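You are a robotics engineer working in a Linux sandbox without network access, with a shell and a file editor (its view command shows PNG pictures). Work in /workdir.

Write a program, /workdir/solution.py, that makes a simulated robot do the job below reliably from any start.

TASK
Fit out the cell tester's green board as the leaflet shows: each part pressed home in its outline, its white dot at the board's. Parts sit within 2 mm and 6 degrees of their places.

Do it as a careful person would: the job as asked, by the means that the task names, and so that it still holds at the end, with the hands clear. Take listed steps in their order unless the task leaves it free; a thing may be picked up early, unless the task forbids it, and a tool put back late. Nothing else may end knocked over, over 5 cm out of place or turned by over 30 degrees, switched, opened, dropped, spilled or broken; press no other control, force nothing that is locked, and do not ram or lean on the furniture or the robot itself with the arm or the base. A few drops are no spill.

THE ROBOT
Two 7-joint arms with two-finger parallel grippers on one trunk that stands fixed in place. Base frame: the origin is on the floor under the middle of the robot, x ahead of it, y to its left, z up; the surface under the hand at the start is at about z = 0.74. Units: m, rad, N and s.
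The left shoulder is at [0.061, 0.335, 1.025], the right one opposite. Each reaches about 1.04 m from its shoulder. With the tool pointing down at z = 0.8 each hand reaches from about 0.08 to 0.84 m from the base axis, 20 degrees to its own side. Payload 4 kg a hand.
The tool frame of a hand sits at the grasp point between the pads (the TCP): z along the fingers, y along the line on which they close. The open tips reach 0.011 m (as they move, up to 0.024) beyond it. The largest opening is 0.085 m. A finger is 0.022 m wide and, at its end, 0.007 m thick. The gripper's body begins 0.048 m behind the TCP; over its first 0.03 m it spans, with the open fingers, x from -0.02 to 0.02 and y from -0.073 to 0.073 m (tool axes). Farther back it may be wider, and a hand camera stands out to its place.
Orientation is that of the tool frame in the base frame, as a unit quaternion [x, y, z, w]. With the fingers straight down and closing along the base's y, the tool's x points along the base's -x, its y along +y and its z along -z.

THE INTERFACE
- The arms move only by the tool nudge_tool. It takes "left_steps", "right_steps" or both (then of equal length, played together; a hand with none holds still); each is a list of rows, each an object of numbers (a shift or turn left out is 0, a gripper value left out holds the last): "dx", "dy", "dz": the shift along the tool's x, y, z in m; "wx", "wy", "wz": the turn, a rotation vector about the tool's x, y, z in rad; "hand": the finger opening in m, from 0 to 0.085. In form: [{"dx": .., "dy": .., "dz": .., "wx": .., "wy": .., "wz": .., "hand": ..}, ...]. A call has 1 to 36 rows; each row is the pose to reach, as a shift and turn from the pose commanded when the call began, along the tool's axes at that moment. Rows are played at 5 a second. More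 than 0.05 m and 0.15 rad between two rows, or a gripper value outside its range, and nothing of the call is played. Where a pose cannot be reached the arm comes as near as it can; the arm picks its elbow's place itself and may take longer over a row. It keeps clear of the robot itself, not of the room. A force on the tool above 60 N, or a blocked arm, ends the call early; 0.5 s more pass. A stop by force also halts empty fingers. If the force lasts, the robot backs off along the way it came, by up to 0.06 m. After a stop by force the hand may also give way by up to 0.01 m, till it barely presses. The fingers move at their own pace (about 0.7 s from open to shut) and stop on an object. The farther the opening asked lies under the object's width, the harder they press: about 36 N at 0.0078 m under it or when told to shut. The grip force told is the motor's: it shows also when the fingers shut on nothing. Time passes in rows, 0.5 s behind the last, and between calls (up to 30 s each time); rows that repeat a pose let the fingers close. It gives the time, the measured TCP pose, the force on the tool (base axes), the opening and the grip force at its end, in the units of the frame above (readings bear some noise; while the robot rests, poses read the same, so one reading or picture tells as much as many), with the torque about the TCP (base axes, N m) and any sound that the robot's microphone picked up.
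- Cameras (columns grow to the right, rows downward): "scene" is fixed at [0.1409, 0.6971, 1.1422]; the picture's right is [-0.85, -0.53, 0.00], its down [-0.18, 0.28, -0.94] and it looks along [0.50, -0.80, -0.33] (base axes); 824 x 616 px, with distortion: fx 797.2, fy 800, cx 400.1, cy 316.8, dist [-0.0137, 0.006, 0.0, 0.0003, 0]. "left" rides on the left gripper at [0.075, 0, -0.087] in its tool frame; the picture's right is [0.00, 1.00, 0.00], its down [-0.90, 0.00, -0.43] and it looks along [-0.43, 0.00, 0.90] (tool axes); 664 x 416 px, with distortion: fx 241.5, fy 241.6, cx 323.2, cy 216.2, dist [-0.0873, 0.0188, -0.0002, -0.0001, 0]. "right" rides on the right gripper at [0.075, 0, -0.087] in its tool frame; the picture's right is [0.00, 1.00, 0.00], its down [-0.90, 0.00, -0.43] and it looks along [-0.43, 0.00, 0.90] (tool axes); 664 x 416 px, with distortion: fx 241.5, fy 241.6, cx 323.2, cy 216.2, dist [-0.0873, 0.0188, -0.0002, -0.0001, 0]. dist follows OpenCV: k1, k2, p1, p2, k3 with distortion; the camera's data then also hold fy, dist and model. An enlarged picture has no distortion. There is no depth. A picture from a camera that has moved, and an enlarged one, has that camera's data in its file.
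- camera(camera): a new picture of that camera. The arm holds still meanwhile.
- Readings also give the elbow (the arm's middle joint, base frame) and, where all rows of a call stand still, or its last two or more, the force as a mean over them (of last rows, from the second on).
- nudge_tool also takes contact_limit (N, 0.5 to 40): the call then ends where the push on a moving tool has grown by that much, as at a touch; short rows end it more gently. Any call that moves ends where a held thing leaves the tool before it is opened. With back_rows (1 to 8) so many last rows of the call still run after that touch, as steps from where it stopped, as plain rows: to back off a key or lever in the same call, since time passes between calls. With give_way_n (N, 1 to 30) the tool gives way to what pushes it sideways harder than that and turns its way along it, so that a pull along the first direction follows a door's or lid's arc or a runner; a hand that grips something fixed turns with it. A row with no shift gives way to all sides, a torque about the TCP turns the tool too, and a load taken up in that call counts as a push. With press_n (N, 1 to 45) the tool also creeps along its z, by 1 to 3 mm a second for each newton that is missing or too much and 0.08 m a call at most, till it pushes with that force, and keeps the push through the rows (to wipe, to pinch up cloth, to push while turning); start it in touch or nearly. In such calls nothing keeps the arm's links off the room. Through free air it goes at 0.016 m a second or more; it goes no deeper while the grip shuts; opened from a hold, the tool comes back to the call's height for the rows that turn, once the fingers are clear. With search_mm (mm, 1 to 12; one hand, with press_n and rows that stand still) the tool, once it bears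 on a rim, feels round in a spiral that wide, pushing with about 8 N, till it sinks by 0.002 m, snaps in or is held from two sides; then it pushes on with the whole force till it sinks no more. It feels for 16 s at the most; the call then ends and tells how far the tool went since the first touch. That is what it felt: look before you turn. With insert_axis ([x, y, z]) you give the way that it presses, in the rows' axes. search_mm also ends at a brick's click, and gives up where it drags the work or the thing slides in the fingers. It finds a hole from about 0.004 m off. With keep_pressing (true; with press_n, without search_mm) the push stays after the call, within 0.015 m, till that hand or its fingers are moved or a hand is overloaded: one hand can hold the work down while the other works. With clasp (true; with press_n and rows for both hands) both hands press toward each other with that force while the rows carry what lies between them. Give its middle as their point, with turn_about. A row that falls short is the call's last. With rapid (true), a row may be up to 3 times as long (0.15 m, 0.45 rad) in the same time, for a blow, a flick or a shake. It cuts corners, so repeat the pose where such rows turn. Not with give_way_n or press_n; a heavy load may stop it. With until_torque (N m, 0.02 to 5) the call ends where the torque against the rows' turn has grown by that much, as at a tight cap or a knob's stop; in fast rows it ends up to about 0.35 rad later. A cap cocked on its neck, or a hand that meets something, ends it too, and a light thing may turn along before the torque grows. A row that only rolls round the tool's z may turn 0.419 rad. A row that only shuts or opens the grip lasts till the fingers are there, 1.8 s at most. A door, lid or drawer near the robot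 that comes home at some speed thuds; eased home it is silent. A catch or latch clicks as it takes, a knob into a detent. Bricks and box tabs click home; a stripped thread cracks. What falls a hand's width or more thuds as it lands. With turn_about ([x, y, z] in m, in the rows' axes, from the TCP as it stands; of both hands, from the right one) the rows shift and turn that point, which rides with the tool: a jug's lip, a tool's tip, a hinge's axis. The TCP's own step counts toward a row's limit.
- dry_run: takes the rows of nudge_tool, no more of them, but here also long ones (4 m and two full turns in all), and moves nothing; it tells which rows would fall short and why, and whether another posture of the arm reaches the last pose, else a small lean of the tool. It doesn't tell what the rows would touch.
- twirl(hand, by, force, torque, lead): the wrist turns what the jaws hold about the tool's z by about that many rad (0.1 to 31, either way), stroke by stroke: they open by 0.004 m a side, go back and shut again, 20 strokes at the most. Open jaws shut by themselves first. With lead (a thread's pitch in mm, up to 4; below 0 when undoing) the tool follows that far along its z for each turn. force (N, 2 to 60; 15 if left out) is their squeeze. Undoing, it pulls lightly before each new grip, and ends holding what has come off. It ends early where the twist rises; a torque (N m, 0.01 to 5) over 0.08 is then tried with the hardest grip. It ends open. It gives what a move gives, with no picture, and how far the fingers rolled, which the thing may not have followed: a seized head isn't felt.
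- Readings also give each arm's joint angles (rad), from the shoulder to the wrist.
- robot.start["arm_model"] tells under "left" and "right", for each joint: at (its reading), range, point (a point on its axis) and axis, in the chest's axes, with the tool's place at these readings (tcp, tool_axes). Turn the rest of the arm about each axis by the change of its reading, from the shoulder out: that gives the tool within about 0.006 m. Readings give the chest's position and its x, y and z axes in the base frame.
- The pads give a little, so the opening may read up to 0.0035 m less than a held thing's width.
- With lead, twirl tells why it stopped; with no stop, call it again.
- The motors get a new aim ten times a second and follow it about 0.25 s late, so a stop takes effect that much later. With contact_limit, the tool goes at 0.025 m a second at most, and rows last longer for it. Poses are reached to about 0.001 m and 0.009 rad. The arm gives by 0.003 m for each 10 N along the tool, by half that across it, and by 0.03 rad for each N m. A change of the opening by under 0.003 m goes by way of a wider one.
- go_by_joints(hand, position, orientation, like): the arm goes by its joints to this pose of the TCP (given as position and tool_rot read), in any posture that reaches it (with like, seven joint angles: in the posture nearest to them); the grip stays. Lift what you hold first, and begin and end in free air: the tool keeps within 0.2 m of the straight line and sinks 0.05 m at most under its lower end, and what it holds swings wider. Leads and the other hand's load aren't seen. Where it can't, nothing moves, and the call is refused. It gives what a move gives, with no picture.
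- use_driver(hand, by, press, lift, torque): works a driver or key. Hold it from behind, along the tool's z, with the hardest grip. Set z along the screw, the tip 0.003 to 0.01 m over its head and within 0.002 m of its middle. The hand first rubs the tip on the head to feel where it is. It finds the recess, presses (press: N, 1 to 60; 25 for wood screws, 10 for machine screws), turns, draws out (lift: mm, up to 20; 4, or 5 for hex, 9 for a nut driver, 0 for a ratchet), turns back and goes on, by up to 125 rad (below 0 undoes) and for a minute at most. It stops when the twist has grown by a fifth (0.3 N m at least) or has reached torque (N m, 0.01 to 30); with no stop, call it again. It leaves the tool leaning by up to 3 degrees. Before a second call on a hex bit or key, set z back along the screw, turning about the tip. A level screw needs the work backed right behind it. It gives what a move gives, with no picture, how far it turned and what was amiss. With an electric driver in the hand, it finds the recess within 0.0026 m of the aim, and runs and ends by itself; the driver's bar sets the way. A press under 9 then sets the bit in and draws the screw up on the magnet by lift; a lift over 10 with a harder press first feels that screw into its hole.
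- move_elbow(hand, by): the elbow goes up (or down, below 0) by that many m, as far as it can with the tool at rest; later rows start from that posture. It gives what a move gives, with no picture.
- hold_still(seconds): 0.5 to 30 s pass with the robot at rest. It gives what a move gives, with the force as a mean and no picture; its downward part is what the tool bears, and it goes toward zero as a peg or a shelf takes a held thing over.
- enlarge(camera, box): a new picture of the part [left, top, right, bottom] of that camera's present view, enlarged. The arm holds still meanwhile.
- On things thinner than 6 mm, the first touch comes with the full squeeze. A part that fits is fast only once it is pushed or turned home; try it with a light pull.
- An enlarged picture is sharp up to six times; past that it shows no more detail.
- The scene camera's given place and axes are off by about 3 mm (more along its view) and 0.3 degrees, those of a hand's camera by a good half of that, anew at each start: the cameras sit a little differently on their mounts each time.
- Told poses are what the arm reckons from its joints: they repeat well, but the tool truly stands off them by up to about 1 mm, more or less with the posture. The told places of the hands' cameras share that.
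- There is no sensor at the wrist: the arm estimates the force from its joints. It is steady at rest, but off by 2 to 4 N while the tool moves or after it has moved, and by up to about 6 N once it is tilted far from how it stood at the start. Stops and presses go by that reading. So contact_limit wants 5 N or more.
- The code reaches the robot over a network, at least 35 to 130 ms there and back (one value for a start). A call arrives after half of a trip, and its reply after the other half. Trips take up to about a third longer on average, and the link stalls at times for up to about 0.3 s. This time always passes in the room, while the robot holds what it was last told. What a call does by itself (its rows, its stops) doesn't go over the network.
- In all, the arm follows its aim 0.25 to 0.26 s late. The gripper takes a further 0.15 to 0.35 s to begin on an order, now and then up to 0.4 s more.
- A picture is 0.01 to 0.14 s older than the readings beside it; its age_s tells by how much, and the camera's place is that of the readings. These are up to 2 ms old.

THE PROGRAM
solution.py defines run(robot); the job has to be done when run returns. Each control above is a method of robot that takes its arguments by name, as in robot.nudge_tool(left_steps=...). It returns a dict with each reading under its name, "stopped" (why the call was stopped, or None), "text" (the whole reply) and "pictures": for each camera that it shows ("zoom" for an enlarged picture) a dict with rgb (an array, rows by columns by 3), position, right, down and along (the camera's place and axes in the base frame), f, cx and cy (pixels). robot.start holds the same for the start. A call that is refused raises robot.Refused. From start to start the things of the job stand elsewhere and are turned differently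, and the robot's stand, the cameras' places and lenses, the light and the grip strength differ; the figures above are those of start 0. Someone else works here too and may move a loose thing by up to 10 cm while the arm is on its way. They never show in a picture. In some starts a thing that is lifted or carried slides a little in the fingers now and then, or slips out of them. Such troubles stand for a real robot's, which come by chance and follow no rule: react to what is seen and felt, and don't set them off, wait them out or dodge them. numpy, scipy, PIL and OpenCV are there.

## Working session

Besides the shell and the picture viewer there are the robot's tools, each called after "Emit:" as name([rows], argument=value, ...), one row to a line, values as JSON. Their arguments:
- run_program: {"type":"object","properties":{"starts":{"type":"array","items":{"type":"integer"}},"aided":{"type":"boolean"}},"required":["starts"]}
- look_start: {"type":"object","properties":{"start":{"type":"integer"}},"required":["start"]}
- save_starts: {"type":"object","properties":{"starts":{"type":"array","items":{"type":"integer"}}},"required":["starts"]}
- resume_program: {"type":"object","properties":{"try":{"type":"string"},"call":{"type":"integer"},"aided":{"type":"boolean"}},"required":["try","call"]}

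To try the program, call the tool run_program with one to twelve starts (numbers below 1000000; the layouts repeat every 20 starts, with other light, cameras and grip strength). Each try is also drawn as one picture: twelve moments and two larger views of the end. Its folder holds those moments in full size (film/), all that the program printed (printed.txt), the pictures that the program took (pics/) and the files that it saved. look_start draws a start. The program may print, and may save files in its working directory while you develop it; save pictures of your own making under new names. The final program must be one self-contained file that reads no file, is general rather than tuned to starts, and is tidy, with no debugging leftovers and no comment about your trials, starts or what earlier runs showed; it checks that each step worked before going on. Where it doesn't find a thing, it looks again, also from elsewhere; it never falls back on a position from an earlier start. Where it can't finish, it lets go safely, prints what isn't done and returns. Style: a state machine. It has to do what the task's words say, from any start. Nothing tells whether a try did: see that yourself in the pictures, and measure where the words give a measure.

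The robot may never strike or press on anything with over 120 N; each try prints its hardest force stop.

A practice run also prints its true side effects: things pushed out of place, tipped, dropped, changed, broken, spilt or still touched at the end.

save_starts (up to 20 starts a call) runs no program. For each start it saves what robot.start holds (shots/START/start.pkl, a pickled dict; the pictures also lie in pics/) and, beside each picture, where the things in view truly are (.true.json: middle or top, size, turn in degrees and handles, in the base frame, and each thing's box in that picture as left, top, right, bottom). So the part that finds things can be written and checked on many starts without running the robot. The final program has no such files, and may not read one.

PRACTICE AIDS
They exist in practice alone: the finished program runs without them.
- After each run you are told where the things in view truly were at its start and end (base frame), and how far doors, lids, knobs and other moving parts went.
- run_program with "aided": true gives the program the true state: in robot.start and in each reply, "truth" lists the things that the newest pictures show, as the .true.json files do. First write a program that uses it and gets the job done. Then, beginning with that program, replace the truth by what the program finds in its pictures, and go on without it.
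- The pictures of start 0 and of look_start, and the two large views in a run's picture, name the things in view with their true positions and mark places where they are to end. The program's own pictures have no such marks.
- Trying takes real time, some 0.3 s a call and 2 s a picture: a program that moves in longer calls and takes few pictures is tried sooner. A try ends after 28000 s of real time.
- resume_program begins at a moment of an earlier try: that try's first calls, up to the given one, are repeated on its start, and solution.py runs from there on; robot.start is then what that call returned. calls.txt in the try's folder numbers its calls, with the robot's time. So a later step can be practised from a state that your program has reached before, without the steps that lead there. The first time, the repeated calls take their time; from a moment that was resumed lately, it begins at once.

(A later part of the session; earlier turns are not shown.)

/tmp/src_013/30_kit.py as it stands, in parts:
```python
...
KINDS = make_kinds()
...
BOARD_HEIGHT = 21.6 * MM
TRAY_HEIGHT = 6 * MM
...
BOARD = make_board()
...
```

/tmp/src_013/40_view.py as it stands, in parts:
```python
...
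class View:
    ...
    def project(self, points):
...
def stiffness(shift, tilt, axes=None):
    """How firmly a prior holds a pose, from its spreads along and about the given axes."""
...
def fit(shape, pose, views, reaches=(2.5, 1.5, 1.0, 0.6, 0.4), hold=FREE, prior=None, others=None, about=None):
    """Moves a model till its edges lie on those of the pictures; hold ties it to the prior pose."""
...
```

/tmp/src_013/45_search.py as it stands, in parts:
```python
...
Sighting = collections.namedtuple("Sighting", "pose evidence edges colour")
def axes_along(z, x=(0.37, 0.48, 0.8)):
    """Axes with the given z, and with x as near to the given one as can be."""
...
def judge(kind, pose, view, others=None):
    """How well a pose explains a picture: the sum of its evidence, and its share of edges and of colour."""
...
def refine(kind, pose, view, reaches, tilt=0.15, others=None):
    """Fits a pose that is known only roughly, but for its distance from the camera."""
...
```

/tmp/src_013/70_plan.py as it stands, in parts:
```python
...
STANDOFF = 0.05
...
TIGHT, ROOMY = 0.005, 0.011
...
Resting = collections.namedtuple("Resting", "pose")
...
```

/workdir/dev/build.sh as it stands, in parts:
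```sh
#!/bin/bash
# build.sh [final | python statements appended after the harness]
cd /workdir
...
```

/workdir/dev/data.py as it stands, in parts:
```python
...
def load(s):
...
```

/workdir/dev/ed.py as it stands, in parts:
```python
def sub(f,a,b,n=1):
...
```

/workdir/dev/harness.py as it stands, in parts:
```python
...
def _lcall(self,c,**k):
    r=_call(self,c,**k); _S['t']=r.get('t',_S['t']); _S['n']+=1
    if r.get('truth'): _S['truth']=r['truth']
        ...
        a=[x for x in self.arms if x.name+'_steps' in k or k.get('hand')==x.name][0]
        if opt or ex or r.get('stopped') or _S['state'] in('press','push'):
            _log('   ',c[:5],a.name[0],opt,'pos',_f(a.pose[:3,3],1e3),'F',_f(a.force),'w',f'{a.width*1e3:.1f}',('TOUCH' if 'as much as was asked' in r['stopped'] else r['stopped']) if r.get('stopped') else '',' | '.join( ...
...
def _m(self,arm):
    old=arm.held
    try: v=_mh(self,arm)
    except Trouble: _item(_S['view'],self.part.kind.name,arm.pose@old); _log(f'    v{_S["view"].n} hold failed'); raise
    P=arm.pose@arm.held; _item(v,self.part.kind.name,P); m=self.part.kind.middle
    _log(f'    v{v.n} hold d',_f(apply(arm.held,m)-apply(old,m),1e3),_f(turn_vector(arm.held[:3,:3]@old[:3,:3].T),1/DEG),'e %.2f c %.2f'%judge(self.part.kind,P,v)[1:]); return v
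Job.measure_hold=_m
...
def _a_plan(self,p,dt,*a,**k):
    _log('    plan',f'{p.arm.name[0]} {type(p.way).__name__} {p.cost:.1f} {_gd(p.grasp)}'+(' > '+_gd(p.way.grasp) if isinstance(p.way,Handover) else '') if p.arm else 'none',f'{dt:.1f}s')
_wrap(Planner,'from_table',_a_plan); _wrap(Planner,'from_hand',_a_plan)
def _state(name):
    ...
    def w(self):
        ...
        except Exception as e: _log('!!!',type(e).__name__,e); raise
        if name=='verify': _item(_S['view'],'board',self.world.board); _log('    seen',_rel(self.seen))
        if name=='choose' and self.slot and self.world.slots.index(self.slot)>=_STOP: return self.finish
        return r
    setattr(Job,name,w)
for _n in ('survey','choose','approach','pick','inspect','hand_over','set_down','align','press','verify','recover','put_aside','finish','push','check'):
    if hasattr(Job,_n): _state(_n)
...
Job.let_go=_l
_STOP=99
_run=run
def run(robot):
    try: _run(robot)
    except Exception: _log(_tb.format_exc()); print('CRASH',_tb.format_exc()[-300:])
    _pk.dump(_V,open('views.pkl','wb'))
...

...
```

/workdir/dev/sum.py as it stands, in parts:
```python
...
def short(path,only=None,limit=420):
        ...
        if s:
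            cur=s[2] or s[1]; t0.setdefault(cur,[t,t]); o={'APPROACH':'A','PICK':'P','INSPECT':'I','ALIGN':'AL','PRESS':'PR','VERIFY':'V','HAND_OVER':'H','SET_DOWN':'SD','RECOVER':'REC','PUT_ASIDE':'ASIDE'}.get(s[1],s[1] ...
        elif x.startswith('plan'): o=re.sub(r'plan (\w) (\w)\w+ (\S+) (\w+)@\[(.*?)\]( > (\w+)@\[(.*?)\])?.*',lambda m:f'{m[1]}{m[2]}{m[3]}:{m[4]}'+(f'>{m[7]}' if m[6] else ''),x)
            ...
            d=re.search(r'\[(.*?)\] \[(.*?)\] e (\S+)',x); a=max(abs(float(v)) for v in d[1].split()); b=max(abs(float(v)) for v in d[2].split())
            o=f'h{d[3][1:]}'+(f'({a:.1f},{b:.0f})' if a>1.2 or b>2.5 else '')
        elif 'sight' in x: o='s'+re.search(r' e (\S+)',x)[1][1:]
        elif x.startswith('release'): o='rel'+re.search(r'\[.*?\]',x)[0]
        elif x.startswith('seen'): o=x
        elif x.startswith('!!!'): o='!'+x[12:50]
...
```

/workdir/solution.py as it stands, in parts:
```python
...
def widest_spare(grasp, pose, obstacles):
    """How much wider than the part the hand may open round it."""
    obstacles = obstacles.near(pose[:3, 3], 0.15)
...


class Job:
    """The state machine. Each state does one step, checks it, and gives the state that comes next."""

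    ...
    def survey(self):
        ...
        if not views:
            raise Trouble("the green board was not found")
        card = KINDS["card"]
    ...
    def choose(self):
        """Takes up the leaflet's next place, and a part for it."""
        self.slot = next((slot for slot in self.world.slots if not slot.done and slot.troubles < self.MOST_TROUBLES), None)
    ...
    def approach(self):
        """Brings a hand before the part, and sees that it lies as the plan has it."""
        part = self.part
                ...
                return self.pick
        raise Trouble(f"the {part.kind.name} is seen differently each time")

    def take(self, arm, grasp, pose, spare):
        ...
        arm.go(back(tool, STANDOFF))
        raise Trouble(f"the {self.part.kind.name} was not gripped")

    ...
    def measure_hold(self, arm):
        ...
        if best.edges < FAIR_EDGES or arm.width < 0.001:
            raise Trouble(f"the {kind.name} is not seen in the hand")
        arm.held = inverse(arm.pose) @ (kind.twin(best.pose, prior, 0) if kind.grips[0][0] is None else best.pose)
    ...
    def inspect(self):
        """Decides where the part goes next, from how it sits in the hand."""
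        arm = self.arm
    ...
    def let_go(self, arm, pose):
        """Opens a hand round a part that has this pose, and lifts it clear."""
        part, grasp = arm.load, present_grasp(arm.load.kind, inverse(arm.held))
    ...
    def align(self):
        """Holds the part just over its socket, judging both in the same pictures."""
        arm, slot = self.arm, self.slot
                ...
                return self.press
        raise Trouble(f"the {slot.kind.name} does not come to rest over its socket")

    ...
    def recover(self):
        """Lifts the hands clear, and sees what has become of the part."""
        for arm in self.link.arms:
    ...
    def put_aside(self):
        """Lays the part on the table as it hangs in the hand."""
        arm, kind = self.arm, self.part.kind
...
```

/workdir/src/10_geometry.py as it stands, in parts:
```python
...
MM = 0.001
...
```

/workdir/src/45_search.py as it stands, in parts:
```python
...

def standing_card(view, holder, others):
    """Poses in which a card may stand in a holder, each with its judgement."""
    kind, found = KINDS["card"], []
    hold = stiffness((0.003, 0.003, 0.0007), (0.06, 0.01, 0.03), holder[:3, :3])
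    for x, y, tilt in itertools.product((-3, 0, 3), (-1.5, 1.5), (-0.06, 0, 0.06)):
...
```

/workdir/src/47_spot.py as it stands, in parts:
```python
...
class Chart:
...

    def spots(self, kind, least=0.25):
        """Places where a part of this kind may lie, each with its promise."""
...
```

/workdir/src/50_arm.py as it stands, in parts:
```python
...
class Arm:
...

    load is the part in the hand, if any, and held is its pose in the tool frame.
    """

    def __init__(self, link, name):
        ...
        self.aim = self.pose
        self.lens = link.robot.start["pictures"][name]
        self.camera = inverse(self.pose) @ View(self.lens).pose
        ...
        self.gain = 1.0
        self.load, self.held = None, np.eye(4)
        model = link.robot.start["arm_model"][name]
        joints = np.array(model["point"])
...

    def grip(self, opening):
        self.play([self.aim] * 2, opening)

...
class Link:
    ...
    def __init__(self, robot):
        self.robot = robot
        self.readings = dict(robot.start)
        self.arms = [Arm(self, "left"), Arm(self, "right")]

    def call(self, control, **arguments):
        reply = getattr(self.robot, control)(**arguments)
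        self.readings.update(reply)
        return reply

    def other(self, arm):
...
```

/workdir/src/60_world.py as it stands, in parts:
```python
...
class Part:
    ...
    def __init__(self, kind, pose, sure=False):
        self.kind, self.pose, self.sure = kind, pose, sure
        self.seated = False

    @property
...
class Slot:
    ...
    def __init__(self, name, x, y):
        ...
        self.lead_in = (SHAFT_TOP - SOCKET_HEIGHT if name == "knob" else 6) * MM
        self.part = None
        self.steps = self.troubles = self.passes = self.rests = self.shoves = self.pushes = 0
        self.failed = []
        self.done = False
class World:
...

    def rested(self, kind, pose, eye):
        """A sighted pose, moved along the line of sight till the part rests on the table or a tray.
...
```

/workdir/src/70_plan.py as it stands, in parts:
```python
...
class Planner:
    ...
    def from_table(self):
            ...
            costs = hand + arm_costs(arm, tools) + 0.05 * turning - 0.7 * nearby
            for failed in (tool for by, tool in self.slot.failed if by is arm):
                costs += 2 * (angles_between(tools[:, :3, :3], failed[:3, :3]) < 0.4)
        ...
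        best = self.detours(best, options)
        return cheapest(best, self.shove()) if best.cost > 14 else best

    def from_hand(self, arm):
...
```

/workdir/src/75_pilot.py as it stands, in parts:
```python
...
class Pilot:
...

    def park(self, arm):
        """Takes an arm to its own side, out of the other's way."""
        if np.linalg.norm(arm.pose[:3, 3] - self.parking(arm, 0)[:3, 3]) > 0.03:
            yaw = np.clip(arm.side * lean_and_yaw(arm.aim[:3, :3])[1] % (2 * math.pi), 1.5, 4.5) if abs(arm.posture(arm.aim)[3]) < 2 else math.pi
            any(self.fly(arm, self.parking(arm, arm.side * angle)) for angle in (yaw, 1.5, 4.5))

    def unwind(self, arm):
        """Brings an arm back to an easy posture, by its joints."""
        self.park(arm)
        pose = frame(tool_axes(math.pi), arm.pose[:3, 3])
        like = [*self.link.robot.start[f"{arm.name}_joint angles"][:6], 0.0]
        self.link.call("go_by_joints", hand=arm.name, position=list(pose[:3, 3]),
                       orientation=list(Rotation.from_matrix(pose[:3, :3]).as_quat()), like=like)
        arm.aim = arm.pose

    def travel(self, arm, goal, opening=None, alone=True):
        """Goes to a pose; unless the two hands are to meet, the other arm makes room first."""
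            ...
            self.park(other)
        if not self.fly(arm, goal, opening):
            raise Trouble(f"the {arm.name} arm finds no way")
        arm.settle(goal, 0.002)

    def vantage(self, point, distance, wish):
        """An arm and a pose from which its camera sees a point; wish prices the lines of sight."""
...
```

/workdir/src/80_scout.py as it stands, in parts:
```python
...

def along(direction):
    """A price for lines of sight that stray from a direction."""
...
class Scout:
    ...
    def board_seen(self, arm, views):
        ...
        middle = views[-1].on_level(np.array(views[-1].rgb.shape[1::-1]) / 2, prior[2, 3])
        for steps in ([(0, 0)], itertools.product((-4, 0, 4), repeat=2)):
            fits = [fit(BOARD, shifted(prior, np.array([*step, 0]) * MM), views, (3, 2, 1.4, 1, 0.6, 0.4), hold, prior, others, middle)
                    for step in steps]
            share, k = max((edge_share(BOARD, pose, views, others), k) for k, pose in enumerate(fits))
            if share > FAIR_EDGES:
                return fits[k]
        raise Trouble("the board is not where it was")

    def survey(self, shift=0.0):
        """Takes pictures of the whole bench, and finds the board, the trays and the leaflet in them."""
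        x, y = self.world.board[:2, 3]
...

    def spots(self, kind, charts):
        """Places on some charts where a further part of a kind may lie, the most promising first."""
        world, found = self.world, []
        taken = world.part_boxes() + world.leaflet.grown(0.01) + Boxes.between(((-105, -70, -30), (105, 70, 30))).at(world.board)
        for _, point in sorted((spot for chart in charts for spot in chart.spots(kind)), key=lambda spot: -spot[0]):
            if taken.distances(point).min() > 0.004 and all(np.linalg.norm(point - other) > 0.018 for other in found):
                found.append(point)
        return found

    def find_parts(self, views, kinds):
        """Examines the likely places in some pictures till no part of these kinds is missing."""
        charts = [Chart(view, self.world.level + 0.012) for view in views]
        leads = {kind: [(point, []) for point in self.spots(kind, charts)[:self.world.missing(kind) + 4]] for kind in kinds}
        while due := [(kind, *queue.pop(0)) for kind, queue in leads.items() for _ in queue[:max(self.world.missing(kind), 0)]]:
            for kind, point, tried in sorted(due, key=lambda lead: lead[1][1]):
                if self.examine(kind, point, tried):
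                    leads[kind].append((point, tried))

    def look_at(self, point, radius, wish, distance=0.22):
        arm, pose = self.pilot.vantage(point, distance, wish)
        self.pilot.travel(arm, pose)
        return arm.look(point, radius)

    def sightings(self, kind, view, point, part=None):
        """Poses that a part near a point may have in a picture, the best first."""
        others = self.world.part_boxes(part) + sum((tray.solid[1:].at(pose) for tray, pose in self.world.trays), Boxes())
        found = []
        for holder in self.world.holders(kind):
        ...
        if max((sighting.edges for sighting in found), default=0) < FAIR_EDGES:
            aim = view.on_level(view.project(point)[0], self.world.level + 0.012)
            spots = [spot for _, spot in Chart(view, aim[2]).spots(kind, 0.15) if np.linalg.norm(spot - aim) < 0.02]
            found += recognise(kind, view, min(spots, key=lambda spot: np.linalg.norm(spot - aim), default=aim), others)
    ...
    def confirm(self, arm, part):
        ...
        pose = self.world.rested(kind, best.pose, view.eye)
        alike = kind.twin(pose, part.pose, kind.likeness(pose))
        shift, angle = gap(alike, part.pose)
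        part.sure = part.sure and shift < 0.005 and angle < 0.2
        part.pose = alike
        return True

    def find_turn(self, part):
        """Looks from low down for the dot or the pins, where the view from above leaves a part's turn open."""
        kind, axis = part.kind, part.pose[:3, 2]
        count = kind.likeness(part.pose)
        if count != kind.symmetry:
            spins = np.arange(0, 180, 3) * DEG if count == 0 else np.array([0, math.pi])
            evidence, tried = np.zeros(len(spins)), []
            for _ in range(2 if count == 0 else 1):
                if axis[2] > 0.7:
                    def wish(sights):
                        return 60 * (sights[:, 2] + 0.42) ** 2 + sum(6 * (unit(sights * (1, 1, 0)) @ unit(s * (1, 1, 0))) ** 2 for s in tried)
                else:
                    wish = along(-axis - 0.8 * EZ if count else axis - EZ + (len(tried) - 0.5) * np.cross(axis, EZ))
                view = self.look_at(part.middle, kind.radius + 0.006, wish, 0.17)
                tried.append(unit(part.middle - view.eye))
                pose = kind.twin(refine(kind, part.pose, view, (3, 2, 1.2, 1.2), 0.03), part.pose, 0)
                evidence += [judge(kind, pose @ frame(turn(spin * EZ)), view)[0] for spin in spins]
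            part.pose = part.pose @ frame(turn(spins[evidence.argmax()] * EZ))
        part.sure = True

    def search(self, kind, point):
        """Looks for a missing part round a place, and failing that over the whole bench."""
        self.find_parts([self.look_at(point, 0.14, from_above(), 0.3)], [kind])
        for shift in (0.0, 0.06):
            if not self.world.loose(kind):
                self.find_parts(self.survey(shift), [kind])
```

```bash
cd /workdir; python3 - <<'E'
import sys,re; sys.path.insert(0,'dev')
from ed import *
sub('70','''        return cheapest(best, self.shove()) if best.cost > 14 else best
''','''        leaning = abs(pose[2, :3]).max() < math.cos(0.15) and not self.part.kind.round
        return cheapest(best, self.shove()) if best.cost > (13 if leaning else 22) else best
''')
# ---- link, arm
sub('50','''        self.readings = dict(robot.start)
''','''        self.readings = dict(robot.start)
        self.snaps = 0
''')
sub('50','''        self.readings.update(reply)
''','''        self.readings.update(reply)
        self.snaps += "snap" in reply["text"].partition("heard")[2]
''')
sub('50','''        self.load, self.held = None, np.eye(4)
''','''        self.load = self.held = self.taken = None
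''')
sub('50','''load is the part in the hand, if any, and held is its pose in the tool frame.
''','''load is the part in the hand, if any. Its pose in the tool frame was reckoned as taken when the
    fingers closed, and has last been seen as held.
''')
sub('50','''    def grip(self, opening):
''','''    def lift(self, height, step=0.02, **options):
        return self.go(shifted(self.aim, height * EZ), step=step, **options)

    def grip(self, opening):
''')
# ---- world
between('60','    def rested(self','','''    def over_board(self, points):
        return (abs(apply(inverse(self.board), points)[..., :2]) < np.array([110, 75]) * MM).all(-1)

    def floor(self, points):
        """The height of the table, tray or board under each of some points."""
        heights = self.level + BOARD_HEIGHT * self.over_board(points)
        for _, tray in self.trays:
            heights = heights + TRAY_HEIGHT * (abs(apply(inverse(tray), points)[..., :2]) < np.array([110, 95]) * MM).all(-1)
        return heights

    def sockets(self):
        """What stands up from the board and the trays."""
        return sum((tray.solid[1:].at(pose) for tray, pose in self.trays), BOARD.solid[:-2].at(self.board))

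    def rested(self, kind, pose, eye):
        """A sighted pose, moved along the line of sight till the part rests on the table, a tray or the board.

        A part that is seen well above them, as on a socket, stays as it is.
        """
        if any(gap(kind.twin(pose, holder), holder)[0] < 0.005 for holder in self.holders(kind) if kind.name == "card"):
            return pose
        ray = apply(pose, kind.middle) - eye
        steps = np.linspace(-0.06, 0.06, 241)
        tried = apply(pose, kind.corners) + steps[:, None, None] * ray
        heights = (tried[..., 2] - self.floor(tried)).min(1)
        best = np.argmin(abs(heights) + 0.1 * abs(steps * ray[2]))
        lowered = shifted(pose, steps[best] * ray)
        room, before = kind.boxes.room([lowered, pose], self.sockets() + BOARD.solid[-1:].at(self.board))
        return pose if abs(heights[best]) > MM or room < min(before, 0) - 1.5 * MM else lowered


''')
sub('60','''        self.part = None
''','''        self.part = None
        self.snapped = False
''')
# ---- pilot
sub('75','''        if not self.fly(arm, goal, opening):
            raise Trouble(f"the {arm.name} arm finds no way")
''','''        if not self.fly(arm, goal, opening):
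            self.unwind(arm)
            if not self.fly(arm, goal, opening):
                raise Trouble(f"the {arm.name} arm finds no way")
''')
sub('75','''        self.park(arm)
        pose = frame(tool_axes(math.pi), arm.pose[:3, 3])
''','''        if not self.park(arm):
            return
        pose = frame(tool_axes(math.pi), arm.pose[:3, 3])
''')
sub('75','''        arm.aim = arm.pose

    def travel''','''        arm.aim, arm.resting = arm.pose, False

    def travel''')
between('75','    def park(self, arm):','    def unwind','''    def park(self, arm):
        """Takes an arm to its own side, out of the other's way; tells whether it got there."""
        if np.linalg.norm(arm.pose[:3, 3] - self.parking(arm, 0)[:3, 3]) < 0.03:
            return True
        yaw = np.clip(arm.side * lean_and_yaw(arm.aim[:3, :3])[1] % (2 * math.pi), 1.5, 4.5)
        yaws = yaw if abs(arm.posture(arm.aim)[3]) < 2 else math.pi, 1.5, 4.5
        return any(self.fly(arm, self.parking(arm, arm.side * yaw)) for yaw in yaws)

''')
# ---- search
sub('45','''    hold = stiffness((0.003, 0.003, 0.0007), (0.06, 0.01, 0.03), holder[:3, :3])''','''    hold = stiffness((0.003, 0.003, 0.0002), (0.06, 0.003, 0.03), holder[:3, :3])''')
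sub('45','''def standing_card(''','''def likeliest(kind, poses, view, others=None):
    return max((Sighting(pose, *judge(kind, pose, view, others)) for pose in poses), key=lambda sighting: sighting.evidence)


def spins_of(kind):
    """The turns about its axis that a part may have, of which only its dot or its pins tell."""
    return [frame(turn(angle * DEG * EZ)) for angle in {"buzzer": range(0, 180, 4)}.get(kind.name, (0, 180)[:3 - (kind.symmetry or 2)])]


def respun(kind, pose, view):
    """A pose, turned about the part's axis where the picture clearly shows its dot or its pins elsewhere."""
    poses = pose @ np.array(spins_of(kind))
    evidence = np.array([judge(kind, spun, view)[0] for spun in poses])
    return poses[evidence.argmax() if evidence.max() > evidence[0] + (4 if kind.round else 10) else 0]


def standing_card(''')
between('80','    def spots(self, kind','    def look_at','''    def spots(self, kind, charts):
        """Places on some charts where a part of a kind may lie, the most promising first."""
        world, found = self.world, []
        for _, point in sorted((spot for chart in charts for spot in chart.spots(kind)), key=lambda spot: -spot[0]):
            on_level = world.over_board(point) == (point[2] > world.board[2, 3])
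            if on_level and world.leaflet.distances(point).min() > 0.014 and all(np.linalg.norm(point - other) > 0.018 for other in found):
                found.append(point)
        return found

    def find_parts(self, views, kinds, on_board=False):
        """Examines the likely places in some pictures till no part of these kinds is missing."""
        world = self.world
        charts = [Chart(view, z) for view in views for z in (world.level + 0.012, world.board[2, 3] + 0.009)[:1 + on_board]]
        leads = {kind: [(point, []) for point in self.spots(kind, charts)] for kind in kinds}
        for _ in range(7):
            known, due = world.part_boxes() + BOARD.solid[:-2].at(world.board).grown(-2 * MM), []
            for kind, queue in leads.items():
                queue[:] = [lead for lead in queue if known.distances(lead[0]).min() > 0.004]
                due += [(kind, *queue.pop(0)) for _ in queue[:max(world.missing(kind), 0)]]
            for kind, point, tried in sorted(due, key=lambda lead: lead[1][1]):
                if self.examine(kind, point, tried):
                    leads[kind].insert(len(tried) - 1, (point, tried))

''')
sub('80','''        others = self.world.part_boxes(part) + sum((tray.solid[1:].at(pose) for tray, pose in self.world.trays), Boxes())
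''','''        others = (self.world.part_boxes(part) + self.world.sockets()).near(point, 0.08)
''')
sub('80','''            aim = view.on_level(view.project(point)[0], self.world.level + 0.012)
''','''            aim = view.on_level(view.project(point)[0], max(self.world.floor(point) + 0.009, self.world.level + 0.012))
''')
between('80','        alike = kind.twin(pose, part.pose','','''        alike = kind.twin(pose, part.pose, kind.likeness(pose))
        shift, angle = gap(alike, part.pose)
        part.sure = part.sure and shift < 0.005 and angle < 0.2
        part.pose = respun(kind, alike, view)
        return True

    def find_turn(self, part):
        """Looks from low down for the dot or the pins, where the view from above leaves a part's turn open."""
        kind, axis = part.kind, part.pose[:3, 2]
        if kind.likeness(part.pose) != kind.symmetry:
            spins, evidence, tried = spins_of(kind), 0, []
            for _ in range(2 if kind.round else 1):
                if axis[2] > 0.7:
                    wish = from_low_down(tried)
                else:
                    wish = along(axis - EZ + (len(tried) - 0.5) * np.cross(axis, EZ) if kind.round else -axis - 0.8 * EZ)
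                view = self.look_at(part.middle, kind.radius + 0.006, wish, 0.17)
                tried.append(unit(part.middle - view.eye))
                pose = kind.twin(refine(kind, part.pose, view, (3, 2, 1.2, 1.2), 0.03), part.pose, 0)
                evidence += np.array([judge(kind, pose @ spin, view)[0] for spin in spins])
            part.pose = part.pose @ spins[evidence.argmax()]
        part.sure = True

    def search(self, kind, point, on_board=False):
        """Looks for a missing part round a place, and failing that over the whole bench."""
        self.find_parts([self.look_at(point, 0.14, from_above(), 0.3)], [kind], on_board)
        for shift in (0.0, 0.06):
            if self.world.missing(kind) > 0:
                self.find_parts(self.survey(shift), [kind], on_board or shift > 0)

    def in_slot(self, slot, view, board):
        """How high over its seat a slot's part stands in a picture, or None if it is not seen there."""
        kind, others = slot.kind, self.world.part_boxes(slot.part)
        seat = board @ inverse(self.world.board) @ slot.part.pose
        hold = stiffness((0.1 * MM, 0.1 * MM, 0.003), 0.01)
        fits = [fit(kind.shape, shifted(seat, height * MM * EZ), [view], (1.4, 1, 0.6, 0.4), hold, others=others) for height in (-1, 1, 3, 5, 7)]
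        best = likeliest(kind, fits, view, others + BOARD.solid[:-2].at(board).near(seat[:3, 3], 0.03))
        offset = best.pose[:3, 3] - seat[:3, 3]
        there = best.edges > FAIR_EDGES and best.evidence > 0 and math.hypot(*offset[:2]) < 0.003 and kind.angle(best.pose, seat) < 0.25
        return offset[2] if there else None


''')
sub('80','''def along(direction):''','''def from_low_down(tried):
    """A price for lines of sight: shallow ones are cheap, the more so across those that have been tried."""
    def wish(sights):
        bearings = unit(sights * (1, 1, 0))
        return 60 * (sights[:, 2] + 0.42) ** 2 + sum(6 * (bearings @ unit(sight * (1, 1, 0))) ** 2 for sight in tried)
    return wish


def facing(normal):
    """A price for lines of sight: those are cheap that slant down on an upright face, from either side."""
    return lambda sights: 30 * (sights[:, 2] + 0.83) ** 2 + 3 * (sights @ np.cross(normal, EZ)) ** 2


def along(direction):''')
between('80','        for steps in ([(0, 0)]','    def survey','''        for steps in ([(0, 0)], itertools.product((-4, 0, 4), repeat=2)):
            fits = [fit(BOARD, shifted(prior, np.array([*step, 0]) * MM), views, (3, 2, 1.4, 1, 0.6, 0.4), hold, prior, others, middle)
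                    for step in steps]
            share, k = max((edge_share(BOARD, pose, views, others), k) for k, pose in enumerate(fits))
            if share > FAIR_EDGES:
                return fits[k]
        self.fit_board([self.look_at(prior[:3, 3], 0.2, from_above(), 0.33)])
        raise Trouble("the board is not where it was")

''')
E
cat > src/90_job.py <<'E'
# ---------------------------------------------------------------- the job

BENCH_LEVEL = 0.74
HOVER = 0.004
FEEL, TOUCH, PRESS = 6.0, 9.0, 24.0
MOST_STEPS = 70


def widest_spare(grasp, pose, obstacles):
    """How much wider than the part the hand may open round it."""
    obstacles = obstacles.near(pose[:3, 3], 0.15)
    wanted = min(grasp.room(pose, obstacles)[0] - 0.3 * MM, 2 * MM)
    return next(spare for spare in (0.014, ROOMY, 0.009, 0.007, TIGHT) if grasp.room(pose, obstacles, spare)[0] > wanted)


class Job:
    """The state machine. Each state does one step, checks it, and gives the state that comes next."""

    def __init__(self, robot):
        self.link = Link(robot)
        board = rough_board([plain_view(robot.start["pictures"]["scene"])], BENCH_LEVEL + BOARD_HEIGHT)
        if board is None:
            board = frame(turn(-EZ * math.pi / 2), (*np.mean(WORKSPACE, 1), BENCH_LEVEL + BOARD_HEIGHT))
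        self.world = World(board)
        self.world.leaflet = find_leaflet([], board, BENCH_LEVEL)
        self.pilot = Pilot(self.link, self.world)
        self.scout = Scout(self.link, self.world, self.pilot)
        self.slot, self.part, self.plan, self.seat = self.world.slots[0], None, NO_PLAN, None
        self.surveyed = self.checked = False

    @property
    def arm(self):
        return self.plan.arm

    def run(self):
        state = self.survey
        while state:
            self.slot.steps += 1
            try:
                if self.slot.steps == MOST_STEPS:
                    raise Trouble(f"the {self.slot.kind.name} takes too many tries")
                state = state()
            except (Trouble, self.link.robot.Refused) as trouble:
                print("Trouble:", trouble)
                self.slot.troubles += 1
                state = self.recover if self.slot.steps < MOST_STEPS + 8 else None
        undone = [slot.kind.name for slot in self.world.slots if not slot.done]
        print("Not fitted: " + ", ".join(undone) if undone else "All parts are fitted.")

    # ---- states that find things

    def survey(self):
        """Finds the board, the trays and the parts."""
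        views = self.scout.survey(0.03 * (self.slot.troubles % 3))
        if not views:
            self.slot.steps += 15
            raise Trouble("the green board was not found")
        card = KINDS["card"]
        self.world.parts = [Part(card, holder) for holder in self.world.holders(card)]
        self.scout.find_parts(views, KINDS.values())
        self.surveyed = True
        return self.choose

    def choose(self):
        """Takes up the leaflet's next place, and a part for it."""
        slot = next((slot for slot in self.world.slots if not slot.done and slot.steps < MOST_STEPS), None)
        if slot is None:
            return self.finish if self.checked else self.check
        self.slot = slot
        if slot.part:
            return self.verify
        parts = self.world.loose(slot.kind)
        if not parts:
            return self.search
        self.part = min(parts, key=lambda part: part.troubles // 2 - self.world.over_board(part.middle) - part.middle[1] - (part is self.part))
        return self.approach

    def search(self):
        """Looks for a part that is not where it was."""
        kind, known = self.slot.kind, list(self.world.parts)
        lost = self.part if self.part and self.part.kind is kind and self.part not in known else None
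        point = (lost.middle if lost else self.world.board[:3, 3]) * (1, 1, 0) + self.world.level * EZ
        self.part = None
        self.scout.search(kind, point, bool(lost and lost.handled))
        if not self.world.loose(kind):
            self.slot.steps += 20
            raise Trouble(f"no {kind.name} was found")
        self.part = next((part for part in self.world.parts if part not in known), None)
        return self.choose

    def approach(self):
        """Brings a hand before the part, and sees that it lies as the plan has it."""
        part = self.part
        for _ in range(4):
            if not part.sure:
                self.scout.find_turn(part)
            self.plan, planned = Planner(self.world, self.link, part, self.slot, part.pose[2, :3] + 0.05 * EX).from_table(), part.pose
            if isinstance(self.plan.way, Shove):
                return self.shove
            if not self.arm:
                self.world.parts.remove(part)
                self.slot.steps += 5
                return self.search
            grasp = self.plan.grasp
            room = grasp.room(planned, self.world.obstacles(part))[0]
            self.slot.tried.append((self.arm, planned @ grasp.poses[0]))
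            self.pilot.travel(self.arm, back(planned @ grasp.poses[0], STANDOFF), grasp.widths[0] + 0.014)
            self.slot.tried.pop()
            if not self.scout.confirm(self.arm, part):
                self.world.parts.remove(part)
                return self.search
            shift, angle = gap(planned, part.pose)
            if part.sure and shift < 0.008 and angle < 0.15 and grasp.room(part.pose, self.world.obstacles(part))[0] > min(room, MM) - 0.6 * MM:
                return self.pick
        raise Trouble(f"the {part.kind.name} is seen differently each time")

    # ---- states that move a part

    def shove(self):
        """Slides a leaning part off its prop, so that it lies flat."""
        arm, (start, stroke) = self.arm, self.plan.way
        self.slot.shoves += 1
        self.pilot.travel(arm, shifted(start, STANDOFF * EZ), 0.03)
        planned = self.part.pose
        if self.scout.confirm(arm, self.part) and gap(planned, self.part.pose)[0] < 0.006:
            arm.grip(0.0)
            start = shifted(start, (self.part.pose - planned)[:3, 3])
            if arm.go(start, step=0.005, contact_limit=FEEL):
                arm.go(shifted(start, stroke), step=0.003, contact_limit=TOUCH)
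            arm.go(shifted(arm.aim, STANDOFF * EZ - 0.2 * stroke), step=0.01)
        self.world.parts.remove(self.part)
        return self.search

    def take(self, arm, grasp, pose, spare, feel=False):
        """Closes a hand on a part that has this pose, if need be with the tips down on the floor beside it."""
        tool, width = pose @ grasp.poses[0], grasp.widths[0]
        arm.go(back(tool, 0.03), width + spare)
        arm.settle(back(tool, 0.03), 0.7 * MM)
        free = arm.go(tool, step=0.005, contact_limit=TOUCH) and arm.settle(tool, 0.7 * MM, contact_limit=TOUCH)
        if gap(arm.pose, tool)[0] < 0.003:
            if feel and not (free and arm.lift(-0.004, 0.7 * MM, contact_limit=FEEL)):
                arm.lift(tip_reach(width) - tip_reach(width + spare))
            arm.grip(0.0)
            if -0.004 < arm.width - width < 0.002 and arm.width > 0.001:
                arm.held = arm.taken = frame(None, (inverse(arm.pose) @ tool)[:3, 3] * (1, 0, 1)) @ inverse(grasp.poses[0])
                arm.load = self.part
                return
            arm.grip(width + spare)
        arm.go(back(tool, STANDOFF))
        self.slot.tried.append((arm, tool))
        self.part.troubles += 1
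        raise Trouble(f"the {self.part.kind.name} was not gripped")

    def pick(self):
        """Takes the part from where it lies."""
        arm, part, grasp = self.arm, self.part, self.plan.grasp
        obstacles = self.world.obstacles(part)
        floored = grasp.room(shifted(part.pose, -2.5 * MM * EZ), obstacles, boxes=slice(0, 2))[0] < 0
        self.take(arm, grasp, part.pose, widest_spare(grasp, part.pose, obstacles), floored and grasp.holding[0] > 0.5)
        self.world.parts.remove(part)
        part.handled = True
        way_out = part.pose[:3, 2] if part.kind.name == "card" and part.pose[2, 2] > 0.9 else EZ
        if not (arm.go(shifted(arm.aim, 0.012 * way_out), step=0.004) and arm.lift(0.04)):
            raise Trouble(f"the {part.kind.name} did not come up")
        return self.inspect

    def measure_hold(self, arm):
        """Sees how the part sits in a hand. Gives the picture, and tells whether the part has slid."""
        kind, tool = self.part.kind, arm.pose
        prior, before = tool @ arm.taken, arm.held
        middle = apply(prior, kind.middle)
        view = arm.look(middle, kind.radius + 0.005)
        if arm.width < 0.001:
            raise Trouble(f"the {kind.name} has left the hand")
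        y, sight = tool[:3, 1], unit(middle - view.eye)
        axes = axes_along(sight, y)
        firm, loose = stiffness((0.0005, 0.002, 0.0003), (0.008, 0.02, 0.02), axes), stiffness((0.0005, 0.003, 0.002), (0.15, 0.02, 0.02), axes)

        def tried(hold, slides, tilts):
            starts = [shifted(turned(prior, tilt * y, middle), slide * MM * axes[:, 1]) for slide in slides for tilt in tilts]
            return likeliest(kind, [fit(kind.shape, start, [view], (2, 1.4, 1, 0.6, 0.4), hold, about=middle) for start in starts], view)

        best, slid = tried(firm, (-1.5, 0, 1.5), (0,)), tried(loose, (-3, 0, 3), (-0.15, 0, 0.15))
        if slid.edges < GOOD_EDGES - 0.1:
            slid = tried(loose, range(-9, 10, 3), np.arange(-0.75, 0.8, 0.15))
        if slid.edges > best.edges + 0.06 and slid.evidence > best.evidence or np.linalg.norm(apply(best.pose, kind.middle) - middle) > 0.002:
            best = slid
        if best.edges < FAIR_EDGES:
            raise Trouble(f"the {kind.name} is not seen in the hand")
        arm.held = inverse(tool) @ respun(kind, kind.twin(best.pose, tool @ before, 0) if kind.round else best.pose, view)
        shift, angle = gap(arm.held, before)
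        if best is slid or angle > 0.15:
            arm.taken = arm.held
        return view, shift > 0.0025 or angle > 0.1

    def inspect(self):
        """Decides where the part goes next, from how it sits in the hand."""
        arm = self.arm
        self.measure_hold(arm)
        plan = Planner(self.world, self.link, self.part, self.slot, arm.held[1, :3]).from_hand(arm)
        if not plan.arm:
            return self.put_aside
        self.plan = plan
        return {Seating: self.align, Handover: self.hand_over, Resting: self.set_down}[type(plan.way)]

    def hand_over(self):
        """Passes the part to the other hand."""
        giver, taker, kind = self.arm, self.link.other(self.arm), self.part.kind
        grasp = self.plan.way.grasp
        self.pilot.travel(giver, self.plan.way.pose @ inverse(giver.held))
        if self.measure_hold(giver)[1]:
            return self.inspect
        self.slot.passes += 1
        pose = giver.pose @ giver.held
        self.pilot.travel(taker, back(pose @ grasp.poses[0], STANDOFF), grasp.widths[0] + ROOMY, alone=False)
        taker.go(back(pose @ grasp.poses[0], 0.03))
        middle = apply(pose, kind.middle)
        view = taker.look(middle, kind.radius + 0.008)
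        hold = stiffness((0.002, 0.002, 0.0005), 0.005, view.pose[:3, :3])
        starts = [shifted(pose, view.pose[:3, :2] @ step * MM) for step in itertools.product((-2.5, 0, 2.5), repeat=2)]
        best = likeliest(kind, [fit(kind.shape, start, [view], (2, 1.4, 1, 0.6, 0.4), hold, pose, about=middle) for start in starts], view)
        self.take(taker, grasp, best.pose if best.edges > FAIR_EDGES else pose, ROOMY)
        giver.load = None
        giver.grip(self.plan.grasp.widths[0] + TIGHT)
        giver.go(back(giver.aim, STANDOFF + 0.02), step=0.02)
        self.plan = self.plan._replace(arm=taker, grasp=grasp)
        return self.inspect

    def let_go(self, arm, pose):
        """Opens a hand round a part that has this pose, and lifts it clear."""
        part, grasp = arm.load, present_grasp(arm.load.kind, arm.held)
        arm.grip(grasp.widths[0] + widest_spare(grasp, pose, self.world.obstacles()))
        arm.load, part.pose = None, pose
        self.world.parts.append(part)
        arm.lift(0.025, 0.008)

    def set_down(self):
        """Lays the part on the table, to take it anew."""
        arm, pose = self.arm, self.plan.way.pose
        self.slot.rests += 1
        self.pilot.travel(arm, shifted(pose, 0.01 * EZ) @ inverse(arm.held))
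        arm.lift(-0.013, 0.001, contact_limit=FEEL)
        if arm.width < 0.001:
            raise Trouble(f"the {self.part.kind.name} has left the hand")
        self.part.sure = not self.part.kind.round
        self.let_go(arm, pose)
        return self.choose

    def put_aside(self):
        """Lays the part on the table as it hangs in the hand."""
        arm, kind = self.arm, self.part.kind
        tool = arm.aim if arm.aim[2, 2] < -0.8 else frame(tool_axes(lean_and_yaw(arm.aim[:3, :3])[1]))
        pose = tool @ arm.held
        pose = shifted(pose, self.world.free_spot() - apply(pose, kind.middle))
        self.plan = self.plan._replace(way=Resting(shifted(pose, (self.world.level - arm.body.lowest(pose @ inverse(arm.held))) * EZ)))
        return self.set_down

    # ---- states that seat a part

    def align(self):
        """Holds the part just over its socket, judging both in the same pictures."""
        arm, slot = self.arm, self.slot
        spin = inverse(self.world.board @ slot.local) @ self.plan.way.seat
        above = frame(None, (slot.lead_in + HOVER) * EZ)
        self.seat = self.plan.way.seat
        self.pilot.travel(arm, shifted(self.seat @ above, 0.003 * EZ) @ inverse(arm.held))
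        for _ in range(4):
            view, slid = self.measure_hold(arm)
            if slid:
                return self.inspect
            self.seat = self.scout.board_seen(arm, [view, arm.look(self.seat[:3, 3], 0.06)]) @ slot.local @ spin
            shift, angle = gap(arm.pose @ arm.held, self.seat @ above)
            arm.settle(self.seat @ above @ inverse(arm.held))
            if shift < 0.004 and angle < 0.03:
                return self.enter
        raise Trouble(f"the {slot.kind.name} does not come to rest over its socket")

    def short_of_home(self):
        return (self.arm.pose @ self.arm.held - self.seat)[2, 3]

    def enter(self):
        """Feeds the pins into the socket; where they meet its rim, the hand feels round for the opening."""
        arm, slot = self.arm, self.slot
        snaps, rim = self.link.snaps, slot.lead_in - 1.3 * MM
        arm.lift(3 * MM - self.short_of_home(), 0.002, contact_limit=FEEL)
        arm.rest()
        if self.short_of_home() > rim and self.link.snaps == snaps:
            arm.play([arm.aim] * 3, press_n=10.0, search_mm=3.0, insert_axis=list(arm.aim[:3, :3].T @ -EZ))
        slot.snapped = self.link.snaps > snaps
        if not slot.snapped and (self.short_of_home() > rim or arm.width < 0.001):
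            slot.misses += 1
            raise Trouble(f"the {slot.kind.name} does not enter its socket")
        return self.press

    def bear_down(self, arm, way):
        """Presses down in small steps, by so far at most, till the part snaps home or the force is used up."""
        snaps, floor, idle = self.link.snaps, arm.pose[2, 3] - way, min(arm.force[2], 2.0)
        for _ in range(20):
            if self.link.snaps > snaps or arm.pose[2, 3] < floor or arm.force[2] - idle > PRESS or not arm.lift(-MM):
                break
        arm.rest()
        return self.link.snaps > snaps

    def press(self):
        """Presses the part home and lets go."""
        arm, slot = self.arm, self.slot
        slot.snapped = slot.snapped or self.bear_down(arm, self.short_of_home() + 0.003)
        arm.go(shifted(arm.pose, -0.5 * MM * EZ))
        self.part.seated, slot.part, slot.pushes = True, self.part, 0
        self.let_go(arm, self.plan.way.seat)
        return self.verify

    def verify(self):
        """Looks whether the part sits in its place."""
        slot, part = self.slot, self.slot.part
        arm, pose = self.pilot.vantage(part.middle, 0.17, facing(self.world.board[:3, 1]))
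        self.pilot.travel(arm, pose)
        views = [arm.look(part.middle, radius) for radius in (part.kind.radius + 0.005, 0.06)]
        self.seat = self.scout.board_seen(arm, views) @ inverse(self.world.board) @ part.pose
        height = self.scout.in_slot(slot, views[0], self.seat @ inverse(part.pose) @ self.world.board)
        if height is not None and height < 2 * MM and (slot.snapped or slot.pushes) or slot.snapped and slot.pushes:
            slot.done = True
            return self.choose
        if slot.snapped or height is not None and slot.pushes < 2:
            self.plan = self.plan._replace(arm=arm)
            return self.push
        self.world.parts.remove(part)
        self.part, part.seated, slot.part = part, False, None
        return self.search

    def push(self):
        """Presses on the part's top with shut fingers."""
        arm, slot = self.arm, self.slot
        slot.pushes += 1
        top = apply(self.seat, slot.kind.flat)
        tools = np.array([back(frame(tool_axes(yaw * DEG, lean), top), tip_reach(0.0)) for yaw in range(0, 360, 30) for lean in SLIGHT_LEANS])
        cost = arm_costs(arm, tools) + 20 * (1 + tools[:, 2, 2]) + 0.1 * angles_between(tools[:, :3, :3], arm.aim[:3, :3])
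        cost += room_cost(2.5 * MM - hand_boxes(0.0).room(tools, self.world.obstacles(slot.part)))
        if not np.isfinite(cost).any():
            raise Trouble(f"there is no way to press on the {slot.kind.name}")
        tool = shifted(tools[cost.argmin()], 0.014 * EZ)
        self.pilot.travel(arm, tool, 0.0)
        arm.settle(tool, 0.7 * MM)
        snaps = self.link.snaps
        arm.lift(-0.016, 0.002, contact_limit=FEEL)
        slot.snapped |= self.link.snaps > snaps or self.bear_down(arm, arm.pose[2, 3] - tool[2, 3] + 0.018)
        arm.lift(0.03, 0.008)
        return self.verify

    # ---- states for troubles and for the end

    def recover(self):
        """Lifts the hands clear, and sees what has become of the part."""
        lost = False
        for arm in self.link.arms:
            arm.rest()
            arm.aim = arm.pose
            if arm.load and arm.width < 0.002:
                lost, arm.load.pose, arm.load = True, arm.pose @ arm.held, None
            arm.lift(max(self.world.level + TRAVEL_HEIGHT - arm.body.lowest(arm.aim), 0), 0.01)
        holder = next((arm for arm in self.link.arms if arm.load), None)
        if holder:
            self.plan = self.plan._replace(arm=holder)
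            return self.inspect if self.slot.troubles % 3 and self.slot.steps < MOST_STEPS else self.put_aside
        if not self.surveyed:
            return self.survey if self.slot.steps < MOST_STEPS else None
        return self.search if lost and self.slot.steps < MOST_STEPS else self.choose

    def check(self):
        """Looks over the whole board once more; a part that is not seen in its place gets another turn."""
        self.checked = True
        world = self.world
        arm, pose = self.pilot.vantage(world.board[:3, 3], 0.24, facing(world.board[:3, 1]))
        self.pilot.travel(arm, pose)
        board = self.scout.board_seen(arm, [arm.look(world.board[:3, 3], 0.09)])
        for slot in world.slots:
            if slot.done:
                slot.done = self.scout.in_slot(slot, arm.look(slot.part.middle, slot.kind.radius + 0.005), board) is not None
        return self.choose

    def finish(self):
        for arm in self.link.arms:
            self.pilot.park(arm)


def run(robot):
    Job(robot).run()
E
python3 - <<'E'
import sys,re; sys.path.insert(0,'/workdir/dev')
from ed import *
sub('60','''        self.seated = False
''','''        self.seated = self.handled = False
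        self.troubles = 0
''')
sub('60','self.shoves = self.pushes = 0\n        self.failed = []','self.shoves = self.misses = self.pushes = 0\n        self.tried = []')
sub('70','for failed in (tool for by, tool in self.slot.failed if by is arm):','for failed in (tool for by, tool in self.slot.tried if by is arm):')
H='/workdir/dev/harness.py'
sub(H,"""    r=_call(self,c,**k);""","""    if _S['t']>_LIMIT: raise KeyboardInterrupt('time')
    r=_call(self,c,**k);""")
sub(H,"    except Exception: _log(","    except (Exception,KeyboardInterrupt): _log(")
sub(H,"_STOP=99","_STOP=99; _LIMIT=2300")
sub(H,"_S['state'] in('press','push')","_S['state'] in('enter','push')")
sub(H,"try: v=_mh(self,arm)","try: v,sl=_mh(self,arm)")
sub(H,"%judge(self.part.kind,P,v)[1:]); return v","%judge(self.part.kind,P,v)[1:],'SLID' if sl else '','free' if arm.taken is arm.held else ''); return v,sl")
sub(H,"if p.arm else 'none'","if p.grasp else f'{p.arm.name[0]} Shove {p.cost:.1f} s0@[0]' if p.arm else 'none'")
sub(H,"        if name=='verify': _item(_S['view'],'board',self.world.board); _log('    seen',_rel(self.seen))\n","")
sub(H,"'push','check'):","'push','check','search','shove','enter'):")
s=open(H).read()+'''
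def _a_slot(self,r,dt,slot,view,board):
    seat=board@inverse(self.world.board)@slot.part.pose; P=shifted(seat,(r or 0)*EZ); _item(view,slot.kind.name,P)
    _log(f'    v{view.n} seen',slot.kind.name,'NONE' if r is None else f'{r*1e3:.1f}')
_wrap(Scout,'in_slot',_a_slot)
_bd=Job.bear_down
def _b(self,arm,way):
    prof=[]; lift=arm.lift; z=lambda P:(P@arm.held-self.seat)[2,3]*1e3 if arm.load else (apply(P,tip_reach(0)*EZ)-apply(self.seat,self.slot.kind.flat))[2]*1e3
    x0=arm.pose[:2,3].copy()
    def l(*a,**k):
        n=self.link.snaps; r=lift(*a,**k); prof.append(f'{z(arm.pose):.1f}/{arm.force[2]:.0f}'+'*'*(self.link.snaps-n)); return r
    prof.append(f'{z(arm.pose):.1f}/{arm.force[2]:.0f}'); arm.lift=l
    try: r=_bd(self,arm,way)
    finally: del arm.lift
    _log('    profile',' '.join(prof),'xy',_f(arm.pose[:2,3]-x0,1e3),'F',_f(arm.force,1,0)); return r
Job.bear_down=_b
'''
open(H,'w').write(s)
S='/workdir/dev/sum.py'
sub(S,"elif x.startswith('seen'): o=x","elif ' seen ' in x and x[0]=='v': o=x.split()[-1]\n        elif x.startswith('profile'): o='snap' if '*' in x else 'NOSNAP'")
sub(S,"'PRESS':'PR',","'PRESS':'PR','ENTER':'E',")
sub(S,"if a>1.2 or b>2.5 else '')","if a>1.2 or b>2.5 else '')+('f' if 'free' in x else '')")
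sub(S,"elif x.startswith('release'): o='rel'+re.search(r'\\[.*?\\]',x)[0]","elif 'search_mm' in x: o='SPIRAL'+(' snap' if 'snap' in x else '')")
E
dev/build.sh
```

```text
2493 solution.py
```

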